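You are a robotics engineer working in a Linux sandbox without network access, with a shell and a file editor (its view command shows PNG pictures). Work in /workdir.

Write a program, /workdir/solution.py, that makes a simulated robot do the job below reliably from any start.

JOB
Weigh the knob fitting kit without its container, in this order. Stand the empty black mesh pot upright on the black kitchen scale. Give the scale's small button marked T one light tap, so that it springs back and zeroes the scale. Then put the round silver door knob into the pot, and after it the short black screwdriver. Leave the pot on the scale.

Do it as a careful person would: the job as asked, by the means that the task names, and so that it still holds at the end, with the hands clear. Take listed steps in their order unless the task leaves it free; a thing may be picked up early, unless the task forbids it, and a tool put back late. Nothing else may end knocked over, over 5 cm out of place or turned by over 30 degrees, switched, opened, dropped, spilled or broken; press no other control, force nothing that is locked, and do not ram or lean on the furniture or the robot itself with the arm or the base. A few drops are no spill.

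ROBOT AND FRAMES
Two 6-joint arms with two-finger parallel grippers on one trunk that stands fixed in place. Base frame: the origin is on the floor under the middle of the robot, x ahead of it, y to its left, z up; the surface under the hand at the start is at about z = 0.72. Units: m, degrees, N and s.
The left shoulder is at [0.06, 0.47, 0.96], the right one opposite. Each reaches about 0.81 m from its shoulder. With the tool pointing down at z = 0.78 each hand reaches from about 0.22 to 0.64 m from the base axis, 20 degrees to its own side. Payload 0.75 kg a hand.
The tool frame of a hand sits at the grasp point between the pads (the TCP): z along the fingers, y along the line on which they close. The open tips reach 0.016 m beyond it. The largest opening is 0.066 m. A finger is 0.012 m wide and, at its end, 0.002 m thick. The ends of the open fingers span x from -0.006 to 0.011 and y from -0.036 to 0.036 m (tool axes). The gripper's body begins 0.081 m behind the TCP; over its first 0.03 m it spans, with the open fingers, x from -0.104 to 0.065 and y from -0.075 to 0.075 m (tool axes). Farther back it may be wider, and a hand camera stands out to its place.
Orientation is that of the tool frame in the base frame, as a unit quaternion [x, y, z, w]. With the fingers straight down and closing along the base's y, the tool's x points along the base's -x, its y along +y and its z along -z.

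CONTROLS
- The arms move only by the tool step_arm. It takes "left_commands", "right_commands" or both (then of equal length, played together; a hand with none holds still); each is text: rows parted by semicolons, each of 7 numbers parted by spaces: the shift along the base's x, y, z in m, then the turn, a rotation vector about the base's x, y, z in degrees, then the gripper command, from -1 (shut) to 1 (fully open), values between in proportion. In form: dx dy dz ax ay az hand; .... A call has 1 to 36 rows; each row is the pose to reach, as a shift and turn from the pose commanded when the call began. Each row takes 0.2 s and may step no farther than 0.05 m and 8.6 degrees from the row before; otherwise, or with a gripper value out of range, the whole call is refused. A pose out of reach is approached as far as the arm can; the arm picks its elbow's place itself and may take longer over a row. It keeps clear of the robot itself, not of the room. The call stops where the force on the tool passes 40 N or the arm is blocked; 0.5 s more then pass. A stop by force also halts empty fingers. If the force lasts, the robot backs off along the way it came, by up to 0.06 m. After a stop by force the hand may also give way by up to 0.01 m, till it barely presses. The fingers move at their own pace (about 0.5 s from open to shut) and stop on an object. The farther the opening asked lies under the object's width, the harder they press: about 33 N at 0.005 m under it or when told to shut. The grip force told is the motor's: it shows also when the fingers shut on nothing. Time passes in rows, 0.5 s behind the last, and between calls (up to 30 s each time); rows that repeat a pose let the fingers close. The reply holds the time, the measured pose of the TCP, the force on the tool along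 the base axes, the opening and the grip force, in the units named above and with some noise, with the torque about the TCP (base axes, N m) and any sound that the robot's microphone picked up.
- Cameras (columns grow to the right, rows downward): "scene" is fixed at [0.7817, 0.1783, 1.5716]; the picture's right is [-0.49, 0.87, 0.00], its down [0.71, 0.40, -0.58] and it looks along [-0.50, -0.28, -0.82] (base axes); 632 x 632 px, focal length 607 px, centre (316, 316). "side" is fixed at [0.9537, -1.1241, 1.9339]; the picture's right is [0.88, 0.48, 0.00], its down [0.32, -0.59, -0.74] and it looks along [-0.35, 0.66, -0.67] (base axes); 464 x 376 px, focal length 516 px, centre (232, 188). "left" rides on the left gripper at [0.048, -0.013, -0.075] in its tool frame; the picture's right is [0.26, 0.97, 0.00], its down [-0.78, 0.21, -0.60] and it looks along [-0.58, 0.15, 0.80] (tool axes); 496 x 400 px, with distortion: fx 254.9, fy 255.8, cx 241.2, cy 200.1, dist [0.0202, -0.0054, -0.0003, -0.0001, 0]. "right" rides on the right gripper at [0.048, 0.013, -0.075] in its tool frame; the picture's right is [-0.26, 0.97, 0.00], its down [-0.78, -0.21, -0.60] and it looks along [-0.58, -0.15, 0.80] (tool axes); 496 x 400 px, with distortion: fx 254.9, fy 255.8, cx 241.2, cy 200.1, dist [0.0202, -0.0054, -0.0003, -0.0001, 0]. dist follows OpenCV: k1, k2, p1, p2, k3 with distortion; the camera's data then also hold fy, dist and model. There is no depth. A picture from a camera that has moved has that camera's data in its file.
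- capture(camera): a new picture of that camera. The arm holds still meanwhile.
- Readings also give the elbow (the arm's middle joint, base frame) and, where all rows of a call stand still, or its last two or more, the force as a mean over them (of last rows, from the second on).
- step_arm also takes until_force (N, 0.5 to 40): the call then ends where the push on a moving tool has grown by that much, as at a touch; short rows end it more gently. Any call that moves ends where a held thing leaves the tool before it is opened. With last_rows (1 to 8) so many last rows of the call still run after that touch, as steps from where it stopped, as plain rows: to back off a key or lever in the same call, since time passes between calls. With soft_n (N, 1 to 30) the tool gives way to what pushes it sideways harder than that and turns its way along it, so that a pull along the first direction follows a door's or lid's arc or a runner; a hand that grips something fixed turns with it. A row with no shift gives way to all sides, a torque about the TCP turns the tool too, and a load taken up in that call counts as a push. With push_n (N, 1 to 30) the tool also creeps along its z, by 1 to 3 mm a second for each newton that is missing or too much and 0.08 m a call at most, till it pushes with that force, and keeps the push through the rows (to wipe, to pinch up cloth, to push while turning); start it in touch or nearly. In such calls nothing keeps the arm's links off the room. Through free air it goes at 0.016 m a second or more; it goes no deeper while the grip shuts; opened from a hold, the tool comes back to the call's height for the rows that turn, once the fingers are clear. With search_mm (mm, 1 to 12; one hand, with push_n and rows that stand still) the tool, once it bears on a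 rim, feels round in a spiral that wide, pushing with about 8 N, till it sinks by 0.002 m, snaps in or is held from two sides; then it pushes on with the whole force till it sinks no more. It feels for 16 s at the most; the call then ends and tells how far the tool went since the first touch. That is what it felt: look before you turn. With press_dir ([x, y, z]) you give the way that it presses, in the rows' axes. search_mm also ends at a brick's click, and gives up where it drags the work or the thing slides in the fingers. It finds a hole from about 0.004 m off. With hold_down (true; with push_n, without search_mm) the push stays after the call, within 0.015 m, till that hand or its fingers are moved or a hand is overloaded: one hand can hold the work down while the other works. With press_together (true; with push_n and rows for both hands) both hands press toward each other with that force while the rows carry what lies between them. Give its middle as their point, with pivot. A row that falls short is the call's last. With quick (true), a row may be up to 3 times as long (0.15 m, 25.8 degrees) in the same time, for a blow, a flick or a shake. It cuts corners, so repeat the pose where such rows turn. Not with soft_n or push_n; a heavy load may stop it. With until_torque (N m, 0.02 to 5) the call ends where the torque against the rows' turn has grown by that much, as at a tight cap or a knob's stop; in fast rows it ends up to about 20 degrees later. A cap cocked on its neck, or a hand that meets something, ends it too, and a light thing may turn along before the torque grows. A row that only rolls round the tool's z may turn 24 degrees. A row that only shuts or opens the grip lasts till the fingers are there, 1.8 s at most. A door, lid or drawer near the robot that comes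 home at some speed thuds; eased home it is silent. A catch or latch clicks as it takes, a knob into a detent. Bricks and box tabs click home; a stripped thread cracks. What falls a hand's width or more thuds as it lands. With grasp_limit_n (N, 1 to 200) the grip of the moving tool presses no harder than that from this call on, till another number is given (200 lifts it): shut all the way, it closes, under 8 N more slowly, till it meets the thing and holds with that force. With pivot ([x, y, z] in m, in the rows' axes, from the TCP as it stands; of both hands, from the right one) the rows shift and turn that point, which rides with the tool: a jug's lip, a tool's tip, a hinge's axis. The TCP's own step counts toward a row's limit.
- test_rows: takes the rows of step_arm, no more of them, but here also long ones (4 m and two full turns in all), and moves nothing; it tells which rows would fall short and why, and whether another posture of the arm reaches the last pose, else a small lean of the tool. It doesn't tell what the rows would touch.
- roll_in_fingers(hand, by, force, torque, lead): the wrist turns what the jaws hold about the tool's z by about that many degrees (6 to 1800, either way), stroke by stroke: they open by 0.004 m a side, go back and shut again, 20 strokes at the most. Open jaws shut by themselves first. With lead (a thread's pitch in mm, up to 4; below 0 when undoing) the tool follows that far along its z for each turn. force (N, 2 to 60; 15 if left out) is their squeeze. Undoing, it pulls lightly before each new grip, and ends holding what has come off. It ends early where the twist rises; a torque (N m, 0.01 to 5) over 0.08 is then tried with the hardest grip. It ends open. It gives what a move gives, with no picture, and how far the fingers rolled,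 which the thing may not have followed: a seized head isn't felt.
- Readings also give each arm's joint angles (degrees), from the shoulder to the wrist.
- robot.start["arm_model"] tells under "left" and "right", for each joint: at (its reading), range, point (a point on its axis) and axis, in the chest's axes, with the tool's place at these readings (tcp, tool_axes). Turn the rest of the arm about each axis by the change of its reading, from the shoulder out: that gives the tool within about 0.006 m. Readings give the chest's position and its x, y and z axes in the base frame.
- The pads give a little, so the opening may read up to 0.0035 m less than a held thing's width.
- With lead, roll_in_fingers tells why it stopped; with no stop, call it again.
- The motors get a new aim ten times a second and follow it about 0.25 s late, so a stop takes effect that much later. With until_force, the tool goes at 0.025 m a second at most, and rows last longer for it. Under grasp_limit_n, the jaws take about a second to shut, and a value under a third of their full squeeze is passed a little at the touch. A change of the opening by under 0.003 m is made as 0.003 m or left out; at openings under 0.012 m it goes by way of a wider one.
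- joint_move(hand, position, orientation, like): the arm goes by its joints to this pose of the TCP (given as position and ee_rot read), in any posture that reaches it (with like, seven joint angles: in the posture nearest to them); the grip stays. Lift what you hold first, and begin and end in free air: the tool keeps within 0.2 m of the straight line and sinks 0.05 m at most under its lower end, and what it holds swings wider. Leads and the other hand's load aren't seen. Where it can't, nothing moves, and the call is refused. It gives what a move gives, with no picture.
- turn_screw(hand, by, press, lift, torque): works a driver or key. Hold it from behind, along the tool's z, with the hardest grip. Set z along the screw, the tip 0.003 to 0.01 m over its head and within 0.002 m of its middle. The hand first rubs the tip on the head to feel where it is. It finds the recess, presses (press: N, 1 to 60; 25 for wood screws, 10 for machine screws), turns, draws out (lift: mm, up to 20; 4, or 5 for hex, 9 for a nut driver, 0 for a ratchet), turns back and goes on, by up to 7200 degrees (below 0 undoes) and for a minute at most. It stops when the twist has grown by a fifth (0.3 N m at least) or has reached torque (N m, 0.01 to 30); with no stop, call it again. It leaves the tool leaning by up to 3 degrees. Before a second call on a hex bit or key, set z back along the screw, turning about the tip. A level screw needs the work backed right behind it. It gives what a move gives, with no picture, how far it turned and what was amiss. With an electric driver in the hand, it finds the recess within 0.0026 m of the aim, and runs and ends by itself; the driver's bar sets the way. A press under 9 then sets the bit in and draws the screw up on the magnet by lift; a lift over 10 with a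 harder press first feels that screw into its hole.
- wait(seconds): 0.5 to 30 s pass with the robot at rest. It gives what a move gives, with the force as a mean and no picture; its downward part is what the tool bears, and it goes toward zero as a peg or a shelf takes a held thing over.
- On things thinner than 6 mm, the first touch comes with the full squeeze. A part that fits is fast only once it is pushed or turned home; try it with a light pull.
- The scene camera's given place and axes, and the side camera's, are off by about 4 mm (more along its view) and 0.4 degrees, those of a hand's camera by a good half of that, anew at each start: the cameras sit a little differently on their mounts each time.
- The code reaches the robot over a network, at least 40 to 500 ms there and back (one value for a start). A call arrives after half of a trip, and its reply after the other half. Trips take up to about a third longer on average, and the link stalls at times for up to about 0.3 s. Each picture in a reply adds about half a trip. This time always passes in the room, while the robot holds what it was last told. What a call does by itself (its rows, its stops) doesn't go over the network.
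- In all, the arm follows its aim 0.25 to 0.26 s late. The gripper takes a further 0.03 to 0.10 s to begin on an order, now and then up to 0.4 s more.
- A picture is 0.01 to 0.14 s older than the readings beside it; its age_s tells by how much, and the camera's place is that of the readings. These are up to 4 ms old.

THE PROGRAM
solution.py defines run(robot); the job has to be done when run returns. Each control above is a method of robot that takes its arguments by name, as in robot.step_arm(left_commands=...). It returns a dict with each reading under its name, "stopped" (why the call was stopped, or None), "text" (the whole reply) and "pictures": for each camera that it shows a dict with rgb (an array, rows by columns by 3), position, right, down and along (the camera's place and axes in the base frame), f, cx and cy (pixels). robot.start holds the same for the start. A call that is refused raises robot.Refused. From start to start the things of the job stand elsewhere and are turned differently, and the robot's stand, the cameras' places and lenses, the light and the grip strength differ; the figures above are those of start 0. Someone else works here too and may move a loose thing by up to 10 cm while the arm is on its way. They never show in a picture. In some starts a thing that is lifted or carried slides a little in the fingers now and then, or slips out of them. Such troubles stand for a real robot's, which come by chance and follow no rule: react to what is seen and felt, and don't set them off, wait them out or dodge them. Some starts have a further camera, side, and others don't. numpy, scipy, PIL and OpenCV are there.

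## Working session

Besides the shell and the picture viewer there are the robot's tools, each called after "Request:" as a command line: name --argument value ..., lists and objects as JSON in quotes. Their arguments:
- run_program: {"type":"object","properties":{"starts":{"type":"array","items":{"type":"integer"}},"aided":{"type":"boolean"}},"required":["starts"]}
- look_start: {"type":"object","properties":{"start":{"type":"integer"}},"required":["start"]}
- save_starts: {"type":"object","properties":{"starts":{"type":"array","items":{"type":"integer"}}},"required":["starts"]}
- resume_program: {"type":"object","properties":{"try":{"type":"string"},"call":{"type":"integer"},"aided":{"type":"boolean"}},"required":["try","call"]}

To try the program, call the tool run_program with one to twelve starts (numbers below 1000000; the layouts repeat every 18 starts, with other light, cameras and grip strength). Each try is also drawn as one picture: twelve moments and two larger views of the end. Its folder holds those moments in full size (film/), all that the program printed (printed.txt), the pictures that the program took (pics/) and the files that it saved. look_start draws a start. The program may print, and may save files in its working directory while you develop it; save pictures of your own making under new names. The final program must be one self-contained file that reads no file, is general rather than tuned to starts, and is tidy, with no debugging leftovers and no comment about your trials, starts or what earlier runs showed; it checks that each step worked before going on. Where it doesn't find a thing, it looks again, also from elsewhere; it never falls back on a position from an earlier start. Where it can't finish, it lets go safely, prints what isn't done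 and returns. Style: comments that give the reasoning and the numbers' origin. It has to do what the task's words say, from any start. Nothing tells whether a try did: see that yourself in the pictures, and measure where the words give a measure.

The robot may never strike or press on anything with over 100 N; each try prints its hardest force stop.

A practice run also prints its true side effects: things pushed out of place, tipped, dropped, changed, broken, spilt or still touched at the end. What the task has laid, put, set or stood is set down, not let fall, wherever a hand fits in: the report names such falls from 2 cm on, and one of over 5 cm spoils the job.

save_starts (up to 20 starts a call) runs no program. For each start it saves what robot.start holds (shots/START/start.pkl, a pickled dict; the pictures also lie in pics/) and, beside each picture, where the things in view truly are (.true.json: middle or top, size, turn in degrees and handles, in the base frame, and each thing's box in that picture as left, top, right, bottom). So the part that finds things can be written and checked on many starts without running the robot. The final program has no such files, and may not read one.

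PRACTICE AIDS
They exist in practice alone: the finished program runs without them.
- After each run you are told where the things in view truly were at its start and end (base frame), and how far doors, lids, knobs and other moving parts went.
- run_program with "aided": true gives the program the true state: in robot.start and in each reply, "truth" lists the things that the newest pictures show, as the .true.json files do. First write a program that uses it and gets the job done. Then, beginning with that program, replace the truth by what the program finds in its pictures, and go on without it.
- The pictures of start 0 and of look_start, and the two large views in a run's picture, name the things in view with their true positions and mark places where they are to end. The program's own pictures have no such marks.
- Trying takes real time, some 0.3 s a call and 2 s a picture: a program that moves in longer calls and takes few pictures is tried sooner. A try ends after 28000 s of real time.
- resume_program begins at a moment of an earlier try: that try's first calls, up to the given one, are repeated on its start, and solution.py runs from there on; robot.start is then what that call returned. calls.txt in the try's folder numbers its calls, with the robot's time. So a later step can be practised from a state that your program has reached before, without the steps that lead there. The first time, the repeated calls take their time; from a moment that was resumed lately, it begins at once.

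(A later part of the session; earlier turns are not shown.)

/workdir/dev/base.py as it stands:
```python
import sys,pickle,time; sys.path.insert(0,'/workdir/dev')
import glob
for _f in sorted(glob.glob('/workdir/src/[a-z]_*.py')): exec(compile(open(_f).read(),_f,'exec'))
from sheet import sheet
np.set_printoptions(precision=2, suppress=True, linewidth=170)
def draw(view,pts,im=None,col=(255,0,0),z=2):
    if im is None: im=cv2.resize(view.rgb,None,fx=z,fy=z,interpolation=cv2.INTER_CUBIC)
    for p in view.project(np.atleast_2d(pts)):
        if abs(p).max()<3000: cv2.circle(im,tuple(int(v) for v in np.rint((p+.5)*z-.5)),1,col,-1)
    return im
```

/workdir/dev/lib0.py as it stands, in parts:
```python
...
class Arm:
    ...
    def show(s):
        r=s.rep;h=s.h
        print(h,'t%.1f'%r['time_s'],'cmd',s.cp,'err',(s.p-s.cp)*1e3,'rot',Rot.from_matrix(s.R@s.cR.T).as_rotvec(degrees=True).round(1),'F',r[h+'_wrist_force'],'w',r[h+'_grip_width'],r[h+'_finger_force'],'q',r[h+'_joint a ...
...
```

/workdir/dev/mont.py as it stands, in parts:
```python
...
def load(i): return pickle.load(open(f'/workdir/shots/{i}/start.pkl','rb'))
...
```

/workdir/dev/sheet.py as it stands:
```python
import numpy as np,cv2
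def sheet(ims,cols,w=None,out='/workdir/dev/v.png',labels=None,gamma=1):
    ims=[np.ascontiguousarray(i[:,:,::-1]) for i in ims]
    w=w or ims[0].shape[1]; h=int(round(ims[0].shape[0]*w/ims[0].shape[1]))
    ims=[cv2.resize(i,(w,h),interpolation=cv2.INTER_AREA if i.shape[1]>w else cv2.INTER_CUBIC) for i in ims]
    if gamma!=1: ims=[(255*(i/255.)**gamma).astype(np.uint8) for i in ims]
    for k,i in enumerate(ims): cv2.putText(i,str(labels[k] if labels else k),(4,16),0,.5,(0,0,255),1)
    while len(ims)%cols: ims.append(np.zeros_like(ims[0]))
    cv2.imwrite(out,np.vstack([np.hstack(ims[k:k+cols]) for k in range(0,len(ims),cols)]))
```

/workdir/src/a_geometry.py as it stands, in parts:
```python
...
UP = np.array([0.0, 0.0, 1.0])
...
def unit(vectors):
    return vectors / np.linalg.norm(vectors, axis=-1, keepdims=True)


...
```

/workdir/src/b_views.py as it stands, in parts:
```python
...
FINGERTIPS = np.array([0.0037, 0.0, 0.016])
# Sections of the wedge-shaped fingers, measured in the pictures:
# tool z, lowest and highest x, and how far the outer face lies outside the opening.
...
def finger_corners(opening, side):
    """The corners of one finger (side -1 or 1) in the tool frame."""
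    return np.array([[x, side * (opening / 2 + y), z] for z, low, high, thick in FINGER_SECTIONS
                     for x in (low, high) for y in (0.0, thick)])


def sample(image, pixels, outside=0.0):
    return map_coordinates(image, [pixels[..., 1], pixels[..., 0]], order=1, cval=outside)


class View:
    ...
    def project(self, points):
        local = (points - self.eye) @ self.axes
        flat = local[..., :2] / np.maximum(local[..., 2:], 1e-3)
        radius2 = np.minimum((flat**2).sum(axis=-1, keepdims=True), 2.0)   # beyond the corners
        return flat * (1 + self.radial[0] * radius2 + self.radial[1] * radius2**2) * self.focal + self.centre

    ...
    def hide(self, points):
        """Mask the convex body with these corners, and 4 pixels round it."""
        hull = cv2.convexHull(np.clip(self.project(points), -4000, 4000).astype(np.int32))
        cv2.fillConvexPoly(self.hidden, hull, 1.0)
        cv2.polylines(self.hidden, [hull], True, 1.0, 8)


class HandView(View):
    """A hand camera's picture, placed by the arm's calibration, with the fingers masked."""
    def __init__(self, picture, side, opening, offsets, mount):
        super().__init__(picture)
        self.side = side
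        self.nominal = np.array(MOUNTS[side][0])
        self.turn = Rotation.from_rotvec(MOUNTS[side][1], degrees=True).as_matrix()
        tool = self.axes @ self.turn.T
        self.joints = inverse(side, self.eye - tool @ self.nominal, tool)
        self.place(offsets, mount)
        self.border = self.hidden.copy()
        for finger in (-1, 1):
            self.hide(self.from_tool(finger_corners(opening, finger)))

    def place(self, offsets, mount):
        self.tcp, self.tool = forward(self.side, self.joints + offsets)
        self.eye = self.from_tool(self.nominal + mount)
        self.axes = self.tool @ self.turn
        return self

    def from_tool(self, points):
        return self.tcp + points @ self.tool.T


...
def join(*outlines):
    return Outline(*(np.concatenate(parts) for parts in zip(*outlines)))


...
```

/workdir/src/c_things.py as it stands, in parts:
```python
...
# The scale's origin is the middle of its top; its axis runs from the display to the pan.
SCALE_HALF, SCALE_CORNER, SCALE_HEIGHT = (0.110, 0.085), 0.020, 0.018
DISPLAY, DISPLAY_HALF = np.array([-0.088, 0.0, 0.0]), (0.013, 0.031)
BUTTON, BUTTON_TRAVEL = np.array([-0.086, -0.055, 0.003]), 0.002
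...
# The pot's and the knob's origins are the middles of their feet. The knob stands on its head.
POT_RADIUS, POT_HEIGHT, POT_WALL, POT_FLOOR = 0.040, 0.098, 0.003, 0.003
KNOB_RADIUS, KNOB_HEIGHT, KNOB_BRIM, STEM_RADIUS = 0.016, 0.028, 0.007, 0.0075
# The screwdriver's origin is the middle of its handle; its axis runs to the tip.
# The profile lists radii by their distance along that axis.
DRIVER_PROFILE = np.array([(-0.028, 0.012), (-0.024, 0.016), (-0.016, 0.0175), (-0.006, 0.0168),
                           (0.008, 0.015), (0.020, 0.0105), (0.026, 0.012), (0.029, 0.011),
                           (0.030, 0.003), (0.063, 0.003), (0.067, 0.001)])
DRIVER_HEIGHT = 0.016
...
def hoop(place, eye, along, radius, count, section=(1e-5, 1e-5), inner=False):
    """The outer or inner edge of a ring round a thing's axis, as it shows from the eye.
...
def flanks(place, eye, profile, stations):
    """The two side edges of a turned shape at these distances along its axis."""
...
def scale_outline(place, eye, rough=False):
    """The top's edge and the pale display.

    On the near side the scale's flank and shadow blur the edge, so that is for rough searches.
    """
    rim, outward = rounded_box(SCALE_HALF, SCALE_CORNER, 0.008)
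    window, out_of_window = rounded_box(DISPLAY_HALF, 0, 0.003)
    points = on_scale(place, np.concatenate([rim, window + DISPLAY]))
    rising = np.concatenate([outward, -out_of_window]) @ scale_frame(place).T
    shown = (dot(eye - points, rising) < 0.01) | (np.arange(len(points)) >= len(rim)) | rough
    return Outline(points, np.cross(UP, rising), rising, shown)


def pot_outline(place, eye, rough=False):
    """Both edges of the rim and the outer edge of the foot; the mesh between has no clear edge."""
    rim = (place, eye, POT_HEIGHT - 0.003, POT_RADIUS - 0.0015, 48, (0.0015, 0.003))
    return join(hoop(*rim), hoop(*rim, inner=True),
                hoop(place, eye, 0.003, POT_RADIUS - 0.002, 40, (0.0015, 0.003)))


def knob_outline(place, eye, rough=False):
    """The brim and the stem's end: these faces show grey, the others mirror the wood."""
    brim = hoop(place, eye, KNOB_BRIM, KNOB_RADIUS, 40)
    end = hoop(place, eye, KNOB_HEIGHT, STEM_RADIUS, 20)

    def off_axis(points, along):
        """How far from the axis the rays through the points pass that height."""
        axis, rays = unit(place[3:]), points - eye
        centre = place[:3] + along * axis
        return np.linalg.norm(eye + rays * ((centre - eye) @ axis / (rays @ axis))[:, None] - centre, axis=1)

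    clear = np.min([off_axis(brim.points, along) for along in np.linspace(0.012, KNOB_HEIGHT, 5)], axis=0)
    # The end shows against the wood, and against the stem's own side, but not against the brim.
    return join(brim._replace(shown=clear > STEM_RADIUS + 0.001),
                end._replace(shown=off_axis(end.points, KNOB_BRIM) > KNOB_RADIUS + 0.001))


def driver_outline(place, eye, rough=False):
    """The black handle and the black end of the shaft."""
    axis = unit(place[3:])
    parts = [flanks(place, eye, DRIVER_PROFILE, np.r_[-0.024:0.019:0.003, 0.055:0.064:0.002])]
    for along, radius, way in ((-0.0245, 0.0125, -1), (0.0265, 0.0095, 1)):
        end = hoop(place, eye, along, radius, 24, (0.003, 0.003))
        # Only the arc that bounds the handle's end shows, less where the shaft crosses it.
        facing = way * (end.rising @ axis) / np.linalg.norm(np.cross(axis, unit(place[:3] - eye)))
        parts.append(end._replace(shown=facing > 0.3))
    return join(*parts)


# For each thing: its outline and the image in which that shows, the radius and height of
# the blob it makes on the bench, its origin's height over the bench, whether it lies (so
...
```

View /workdir/dev/v.png

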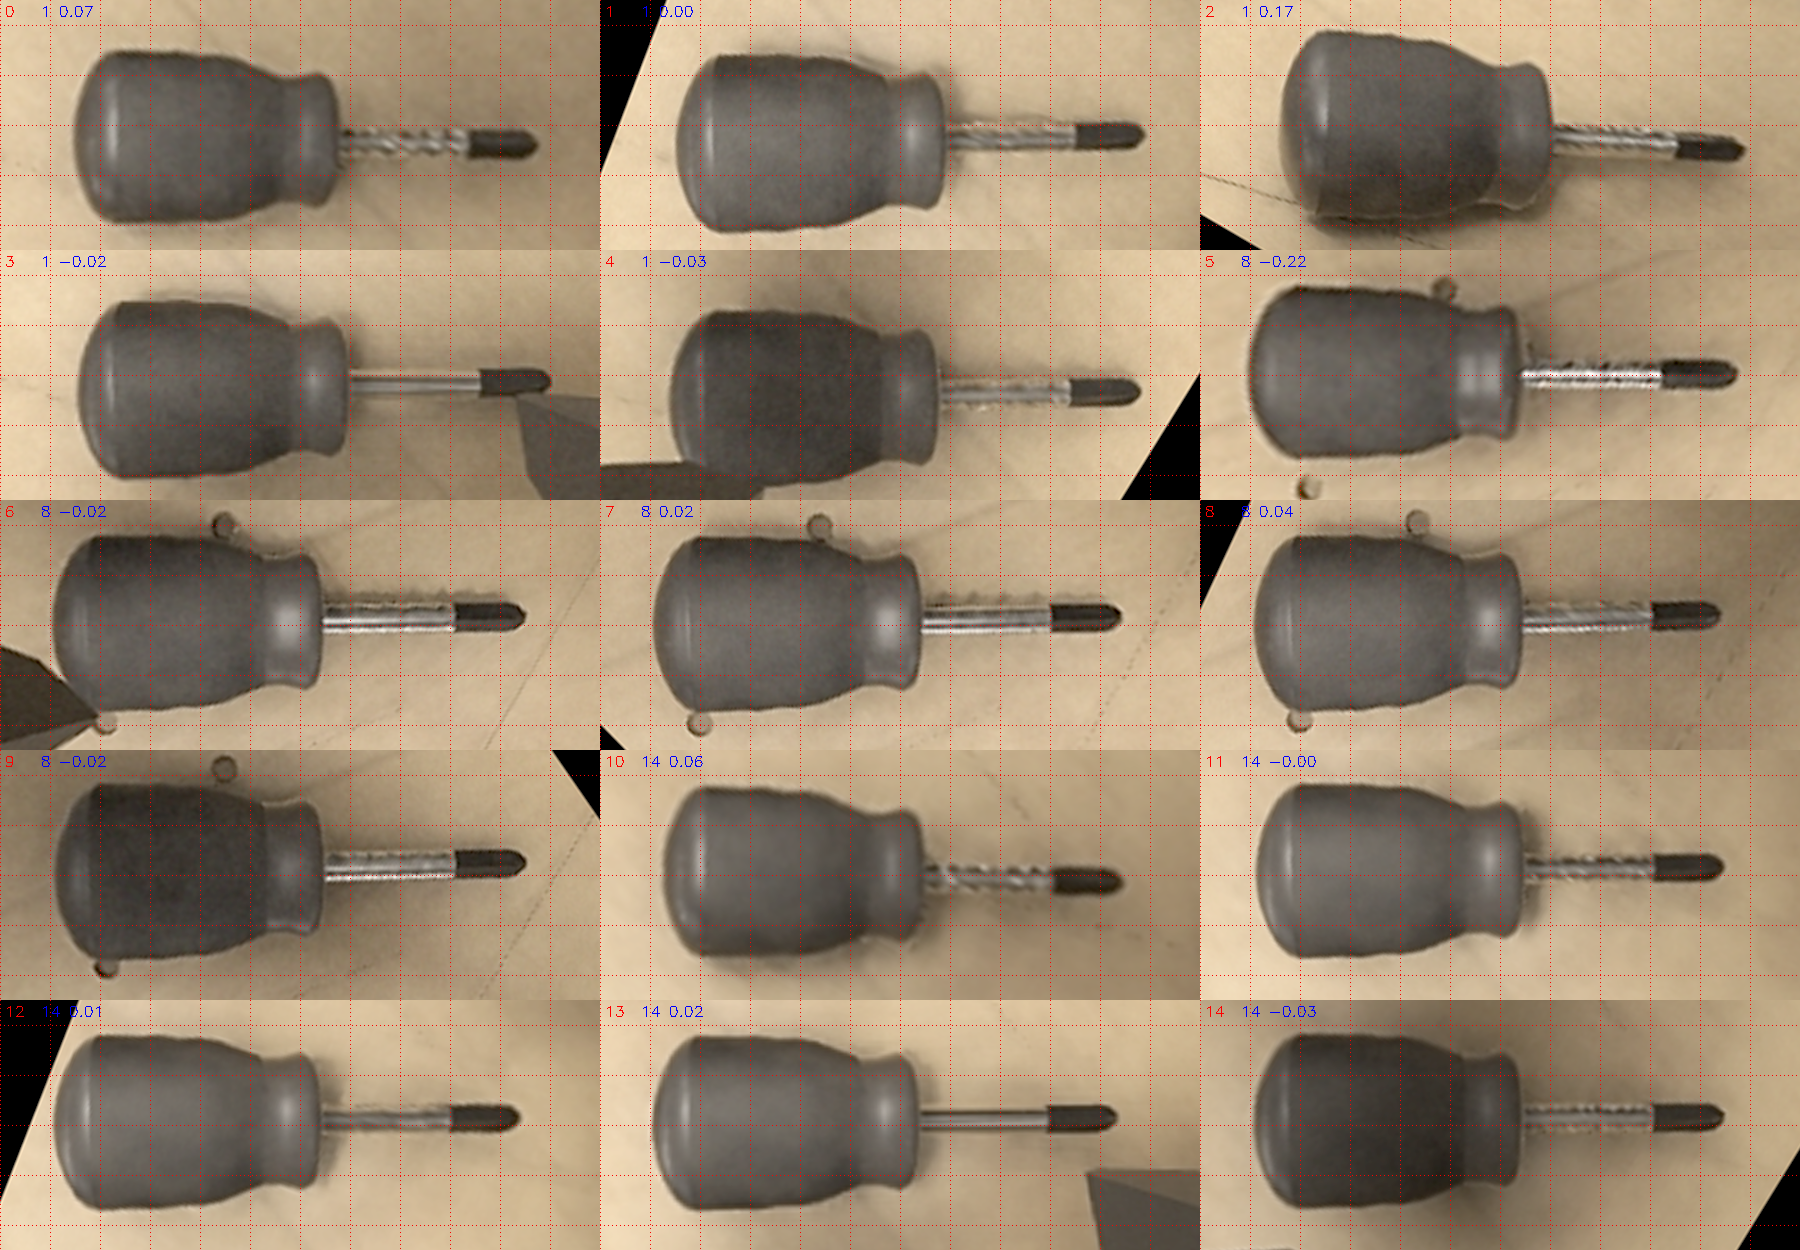

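```bash
cd /workdir && python3 - <<'E'
s=open('src/c_things.py').read()
def rep(a,b):
    global s
    assert a in s,a
    s=s.replace(a,b)
rep("SCALE_HALF, SCALE_CORNER, SCALE_HEIGHT = (0.110, 0.085), 0.020, 0.018","SCALE_HALF, SCALE_CORNER, SCALE_HEIGHT = (0.1093, 0.0843), 0.020, 0.018")
rep("np.array([-0.088, 0.0, 0.0]), (0.013, 0.031)","np.array([-0.0859, 0.0, 0.0004]), (0.0123, 0.0303)")
rep("POT_RADIUS, POT_HEIGHT, POT_WALL, POT_FLOOR = 0.040, 0.098, 0.003, 0.003","POT_RADIUS, POT_HEIGHT, POT_WALL, POT_FLOOR = 0.039, 0.098, 0.003, 0.003")
rep("0.016, 0.028, 0.007, 0.0075","0.016, 0.028, 0.0055, 0.0079")
rep('''np.array([(-0.028, 0.012), (-0.024, 0.016), (-0.016, 0.0175), (-0.006, 0.0168),
                           (0.008, 0.015), (0.020, 0.0105), (0.026, 0.012), (0.029, 0.011),
                           (0.030, 0.003), (0.063, 0.003), (0.067, 0.001)])''','''np.array([(-0.026, 0.004), (-0.0215, 0.0145), (-0.018, 0.017), (-0.014, 0.0173),
                           (-0.001, 0.0168), (0.006, 0.0155), (0.016, 0.0123), (0.023, 0.0133),
                           (0.026, 0.0105), (0.0274, 0.0028), (0.064, 0.0028), (0.0676, 0.0005)])''')
rep("np.concatenate([rim, window + DISPLAY])","np.concatenate([rim - 0.0019 * UP, window + DISPLAY])")
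rep('''    """The top's edge and the pale display.
''','''    """The top's rounded edge, which shows 1.9 mm below the top, and the pale display.
''')
rep('''POT_HEIGHT - 0.003, POT_RADIUS - 0.0015, 48, (0.0015, 0.003))''','''POT_HEIGHT - 0.004, POT_RADIUS + 0.0002, 48, (0.0016, 0.004))''')
rep('''    return join(hoop(*rim), hoop(*rim, inner=True),
                hoop(place, eye, 0.003, POT_RADIUS - 0.002, 40, (0.0015, 0.003)))''','''    outer, inner = hoop(*rim), hoop(*rim, inner=True)
    foot = hoop(place, eye, 0.0035, POT_RADIUS, 40, (0.0015, 0.005))
    # Where the black floor lies behind the rim, the rim's edges don't show.
    return join(*(edge._replace(shown=off_axis(place, eye, edge.points, 0.005) > POT_RADIUS + 0.004)
                  for edge in (outer, inner)), foot)''')
rep('''def pot_outline(''','''def off_axis(place, eye, points, along):
    """How far from a thing's axis the rays through the points pass that height on it."""
    axis, rays = unit(place[3:]), points - eye
    centre = place[:3] + along * axis
    return np.linalg.norm(eye + rays * ((centre - eye) @ axis / (rays @ axis))[:, None] - centre, axis=1)


def pot_outline(''')
a=s.index("\n    def off_axis(points, along)"); b=s.index("    clear = np.min")
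s=s[:a]+s[b:]
rep("np.min([off_axis(brim.points, along) for along in np.linspace(0.012, KNOB_HEIGHT, 5)], axis=0)","np.min([off_axis(place, eye, brim.points, along) for along in np.linspace(0.012, KNOB_HEIGHT, 5)], axis=0)")
rep("off_axis(end.points, KNOB_BRIM) > KNOB_RADIUS + 0.001","off_axis(place, eye, end.points, KNOB_BRIM) > KNOB_RADIUS")
rep("hoop(place, eye, KNOB_BRIM, KNOB_RADIUS, 40)","hoop(place, eye, KNOB_BRIM, KNOB_RADIUS - 0.001, 40)")
a=s.index("    parts = [flanks(place"); b=s.index("# For each thing")
s=s[:a]+'''    aslant = np.linalg.norm(np.cross(axis, unit(place[:3] - eye)))
    neck = flanks(place, eye, DRIVER_PROFILE, np.r_[0.010:0.020:0.003])
    parts = [flanks(place, eye, DRIVER_PROFILE, np.r_[-0.016:0.009:0.003, 0.055:0.066:0.0015]),
             neck._replace(shown=neck.shown & (aslant > 0.9))]
    for along, radius, rounding, way in ((-0.0178, 0.0095, 0.0078, -1), (0.023, 0.0092, 0.004, 1)):
        end = hoop(place, eye, along, radius, 24, (rounding, rounding))
        # Only the arc that bounds the handle's end shows.
        parts.append(end._replace(shown=way * (end.rising @ axis) > 0.1 * aslant))
    return join(*parts)


'''+s[b:]
open('src/c_things.py','w').write(s)
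E
cat > dev/a10.py <<'E'
exec(open('/workdir/dev/base.py').read())
L=pickle.load(open('runs/007_start9/log.pkl','rb')); cal=pickle.load(open('dev/cal9.pkl','rb')); ims=[]
for i in (18,8,4,29,44,41):
    e=L[i]; off,m,b=cal[e['cam']]; v=HandView(e['pic'],e['cam'],e['w'],off,m); im=(255*(v.rgb/255)**.6).astype(np.uint8)
    im[cv2.morphologyEx(v.hidden,cv2.MORPH_GRADIENT,np.ones((2,2)))>0]=(255,0,0); v.rgb=im
    ims.append(draw(v,v.from_tool(np.r_[finger_corners(e['w'],1),finger_corners(e['w'],-1)]),col=(0,255,0)))
sheet(ims,3,660)
E
python3 dev/a10.py
```

```text
(no output)
```

View /workdir/dev/v.png

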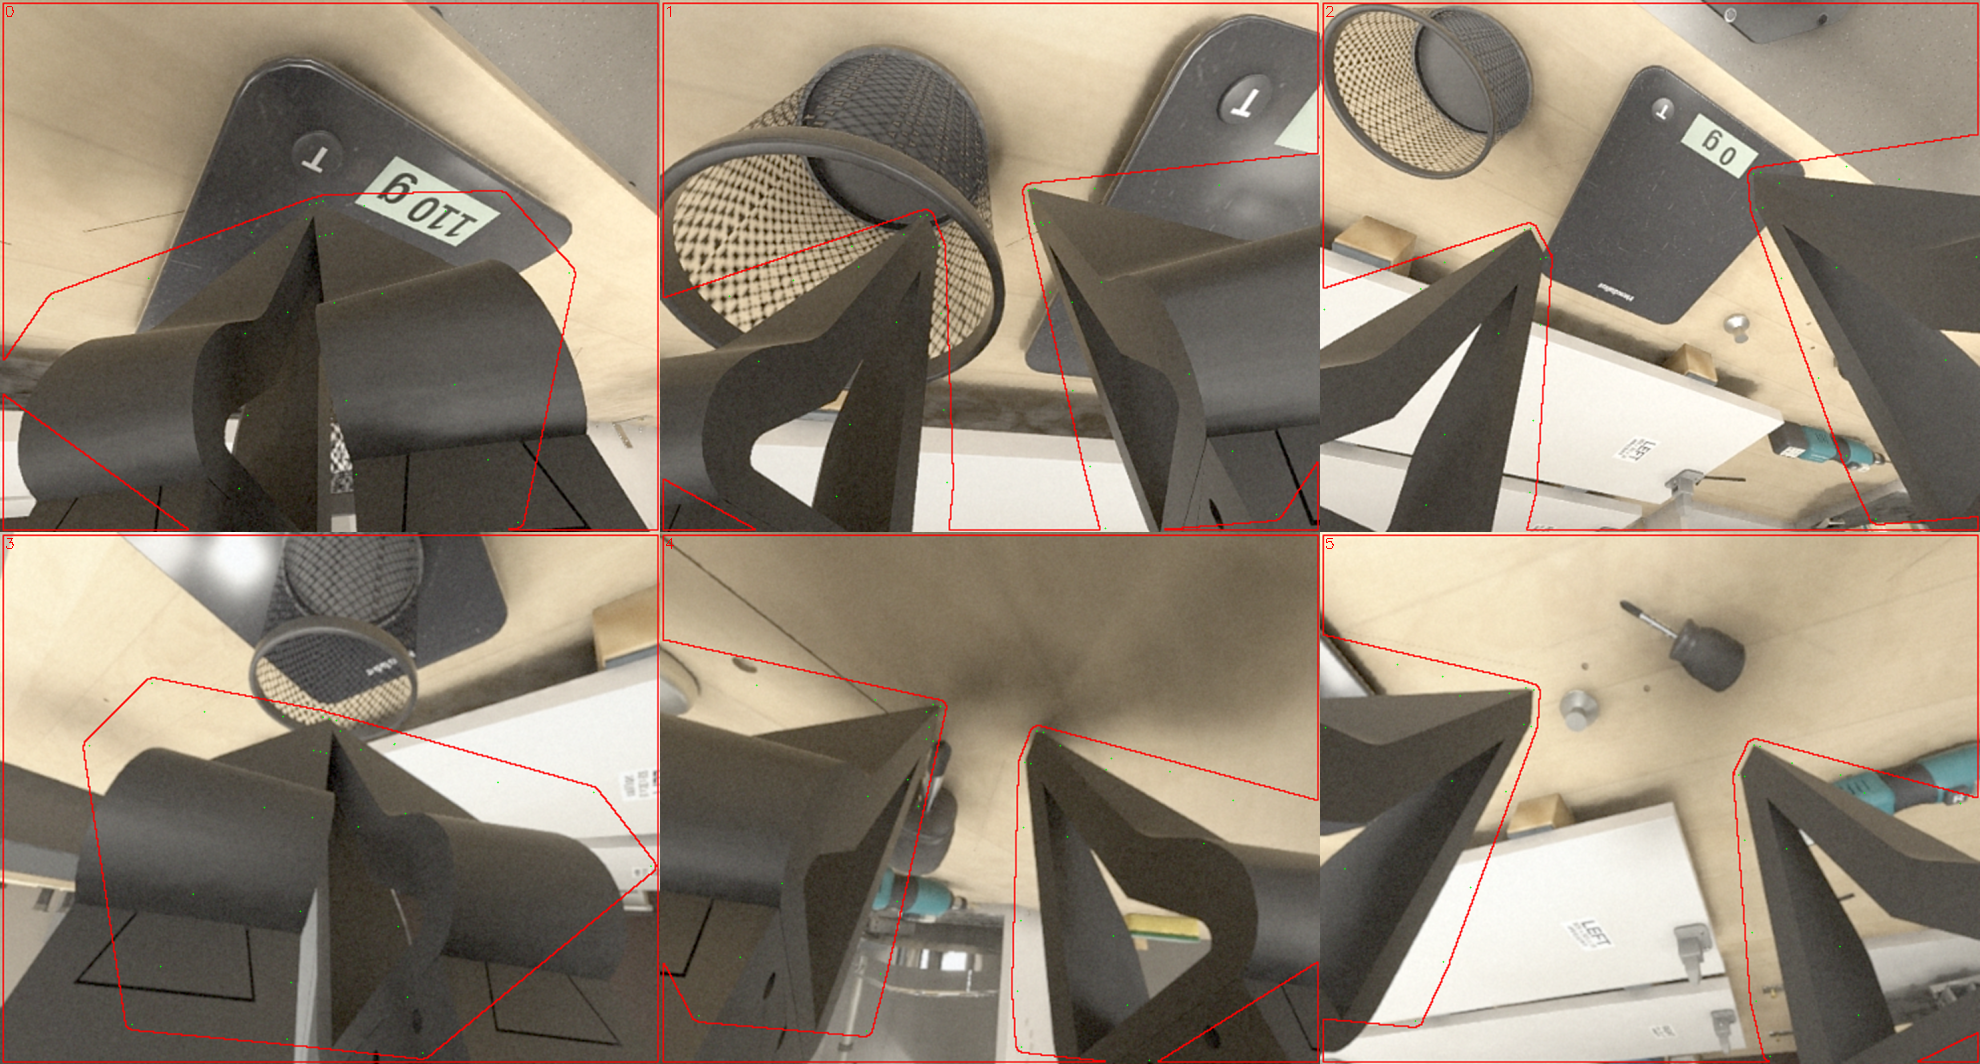

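```bash
cd /workdir && cat > dev/a11.py <<'E'
exec(open('/workdir/dev/base.py').read())
L=pickle.load(open('runs/007_start9/log.pkl','rb')); cal=pickle.load(open('dev/cal9.pkl','rb')); ims=[]
for i,sg in ((4,-1),(8,-1),(41,1),(44,1),(16,-1),(38,1)):
    e=L[i]; off,m,b=cal[e['cam']]; v=HandView(e['pic'],e['cam'],e['w'],off,m)
    x,z=np.meshgrid(np.arange(-.04,.04,.0002),np.arange(-.08,.025,.0002))
    px=v.project(v.from_tool(np.dstack([x,np.full(x.shape,sg*e['w']/2),z]))).astype(np.float32); im=cv2.remap(v.rgb,px[...,0],px[...,1],cv2.INTER_CUBIC); im=(255*(im/255)**.5).astype(np.uint8)
    for k in range(0,400,50): im[::(1 if k==200 else 4),k]=(255,0,0)
    for k in range(0,525,50): im[k,::(1 if k==400 else 4)]=(255,0,0)
    cv2.putText(im,'%s %.3f'%(e['cam'],e['w']),(40,16),0,.5,(0,0,255)); ims.append(im)
sheet(ims,3)
E
python3 dev/a11.py
```

```text
(no output)
```

View /workdir/dev/v.png

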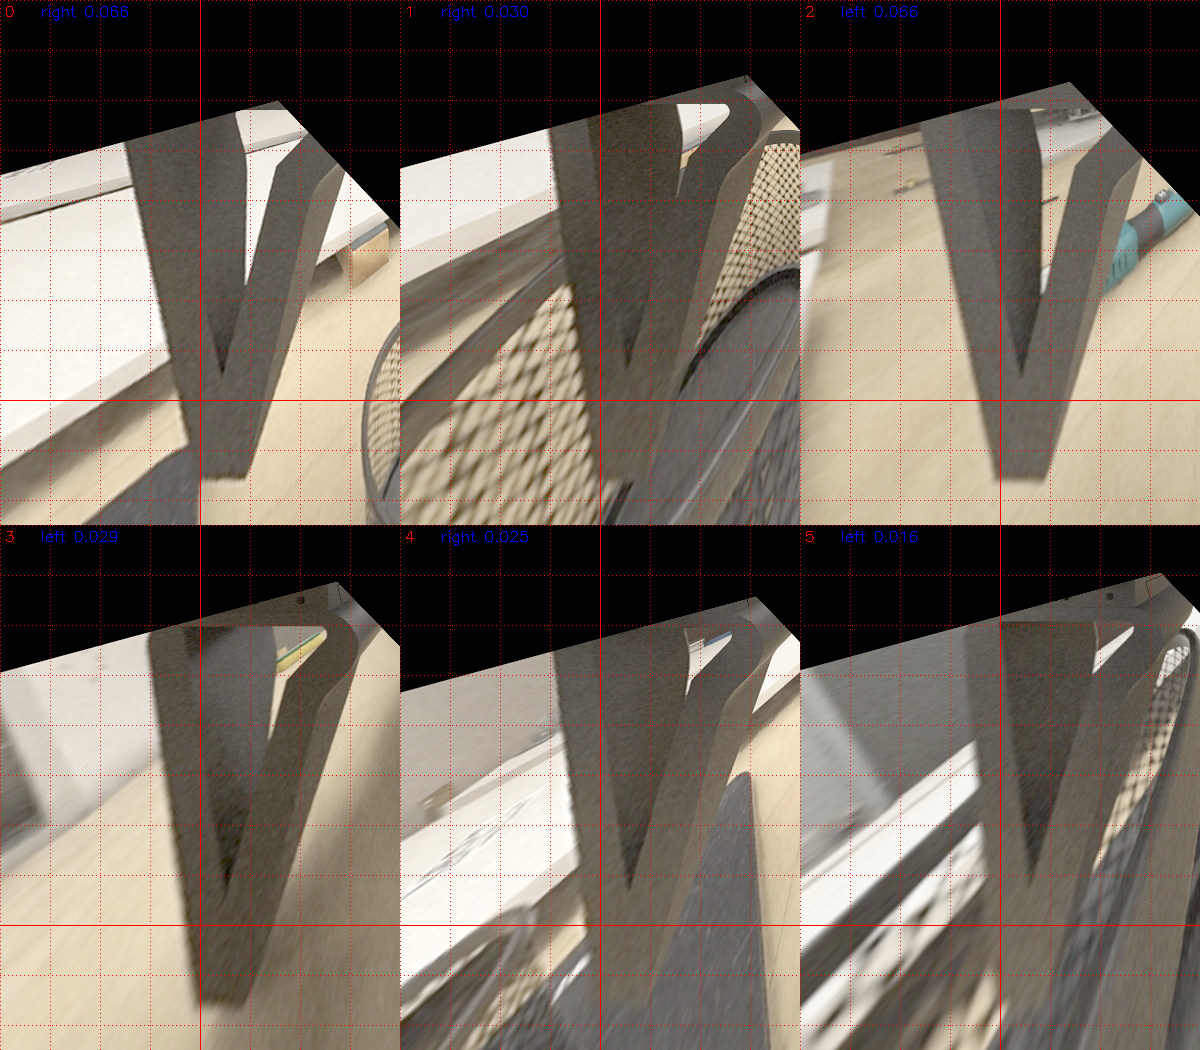

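```bash
cd /workdir && python3 - <<'E'
s=open('src/b_views.py').read()
a=s.index("# Sections of the wedge"); b=s.index("def sample(")
s=s[:a]+'''# Sections of the wedge-shaped fingers, measured in the pictures: tool z, lowest x, highest x
# on the inner and on the outer face, and how far the outer face lies outside the opening.
FINGER_SECTIONS = [(0.016, -0.0015, 0.0087, 0.0087, 0.002), (-0.029, -0.018, 0.0197, 0.0172, 0.024),
                   (-0.043, -0.023, 0.023, 0.019, 0.026), (-0.052, -0.027, 0.032, 0.029, 0.027),
                   (-0.072, -0.034, 0.034, 0.034, 0.050)]


def finger_corners(opening, side):
    """The four corners of each section of one finger (side -1 or 1), in the tool frame."""
    return np.array([[[x, side * (opening / 2 + y), z] for x, y in ((low, 0), (inner, 0), (outer, thick), (low, thick))]
                     for z, low, inner, outer, thick in FINGER_SECTIONS])


'''+s[b:]
s=s.replace('''        for finger in (-1, 1):
            self.hide(self.from_tool(finger_corners(opening, finger)))''','''        for finger in (-1, 1):
            corners = self.from_tool(finger_corners(opening, finger))
            for pair in zip(corners, corners[1:]):
                self.hide(np.concatenate(pair))''')
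open('src/b_views.py','w').write(s)
E
sed -i 's/finger_corners(e\[.w.\],-1)\])/finger_corners(e["w"],-1)].reshape(-1,3))/' dev/a10.py; python3 dev/a10.py
```

```text
(no output)
```

View /workdir/dev/v.png

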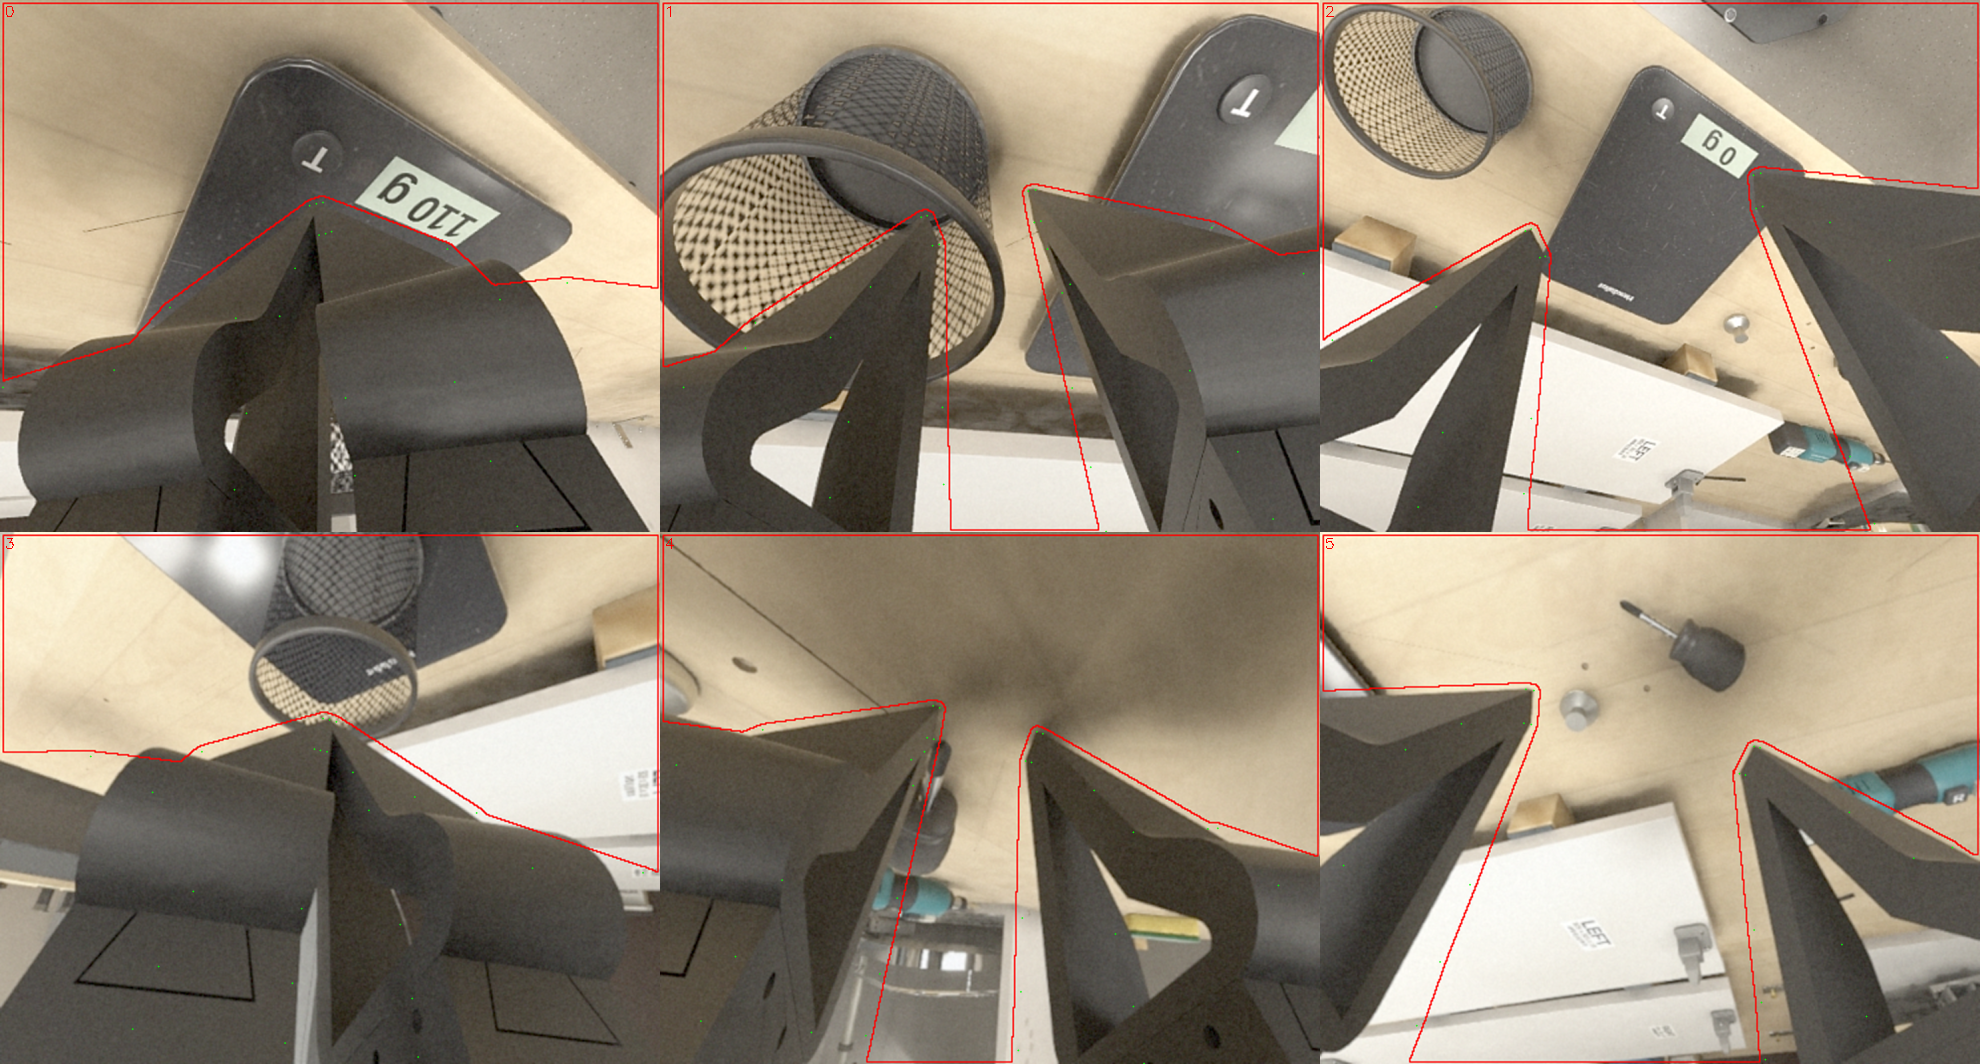

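```bash
cd /workdir && sed -i 's/(-0.052, -0.027, 0.032, 0.029, 0.027)/(-0.052, -0.027, 0.032, 0.031, 0.027)/' src/b_views.py && cat > dev/a12.py <<'E'
exec(open('/workdir/dev/base.py').read())
L=pickle.load(open('runs/007_start9/log.pkl','rb')); cal=pickle.load(open('dev/cal9.pkl','rb')); ims=[]
for i in (19,27,38,45,9,26,16,8):
    e=L[i]; off,m,b=cal[e['cam']]; v=HandView(e['pic'],e['cam'],e['w'],off,m); v.rgb=(255*(v.rgb/255)**.5).astype(np.uint8)
    c=np.array([finger_corners(e['w'],s)[:2] for s in(1,-1)]); P=np.concatenate([(c[:,0]*(1-t)+c[:,1]*t).reshape(-1,3) for t in np.arange(0,.5,.06)])
    im=draw(v,v.from_tool(P),col=(0,255,0),z=5); im=cv2.getRectSubPix(im,(600,450),tuple(map(float,v.project(v.from_tool(FINGERTIPS))*5))); cv2.putText(im,'%.4f'%e['w'],(40,16),0,.6,(0,0,255)); ims.append(im)
sheet(ims,4,490)
E
python3 dev/a12.py
```

```text
(no output)
```

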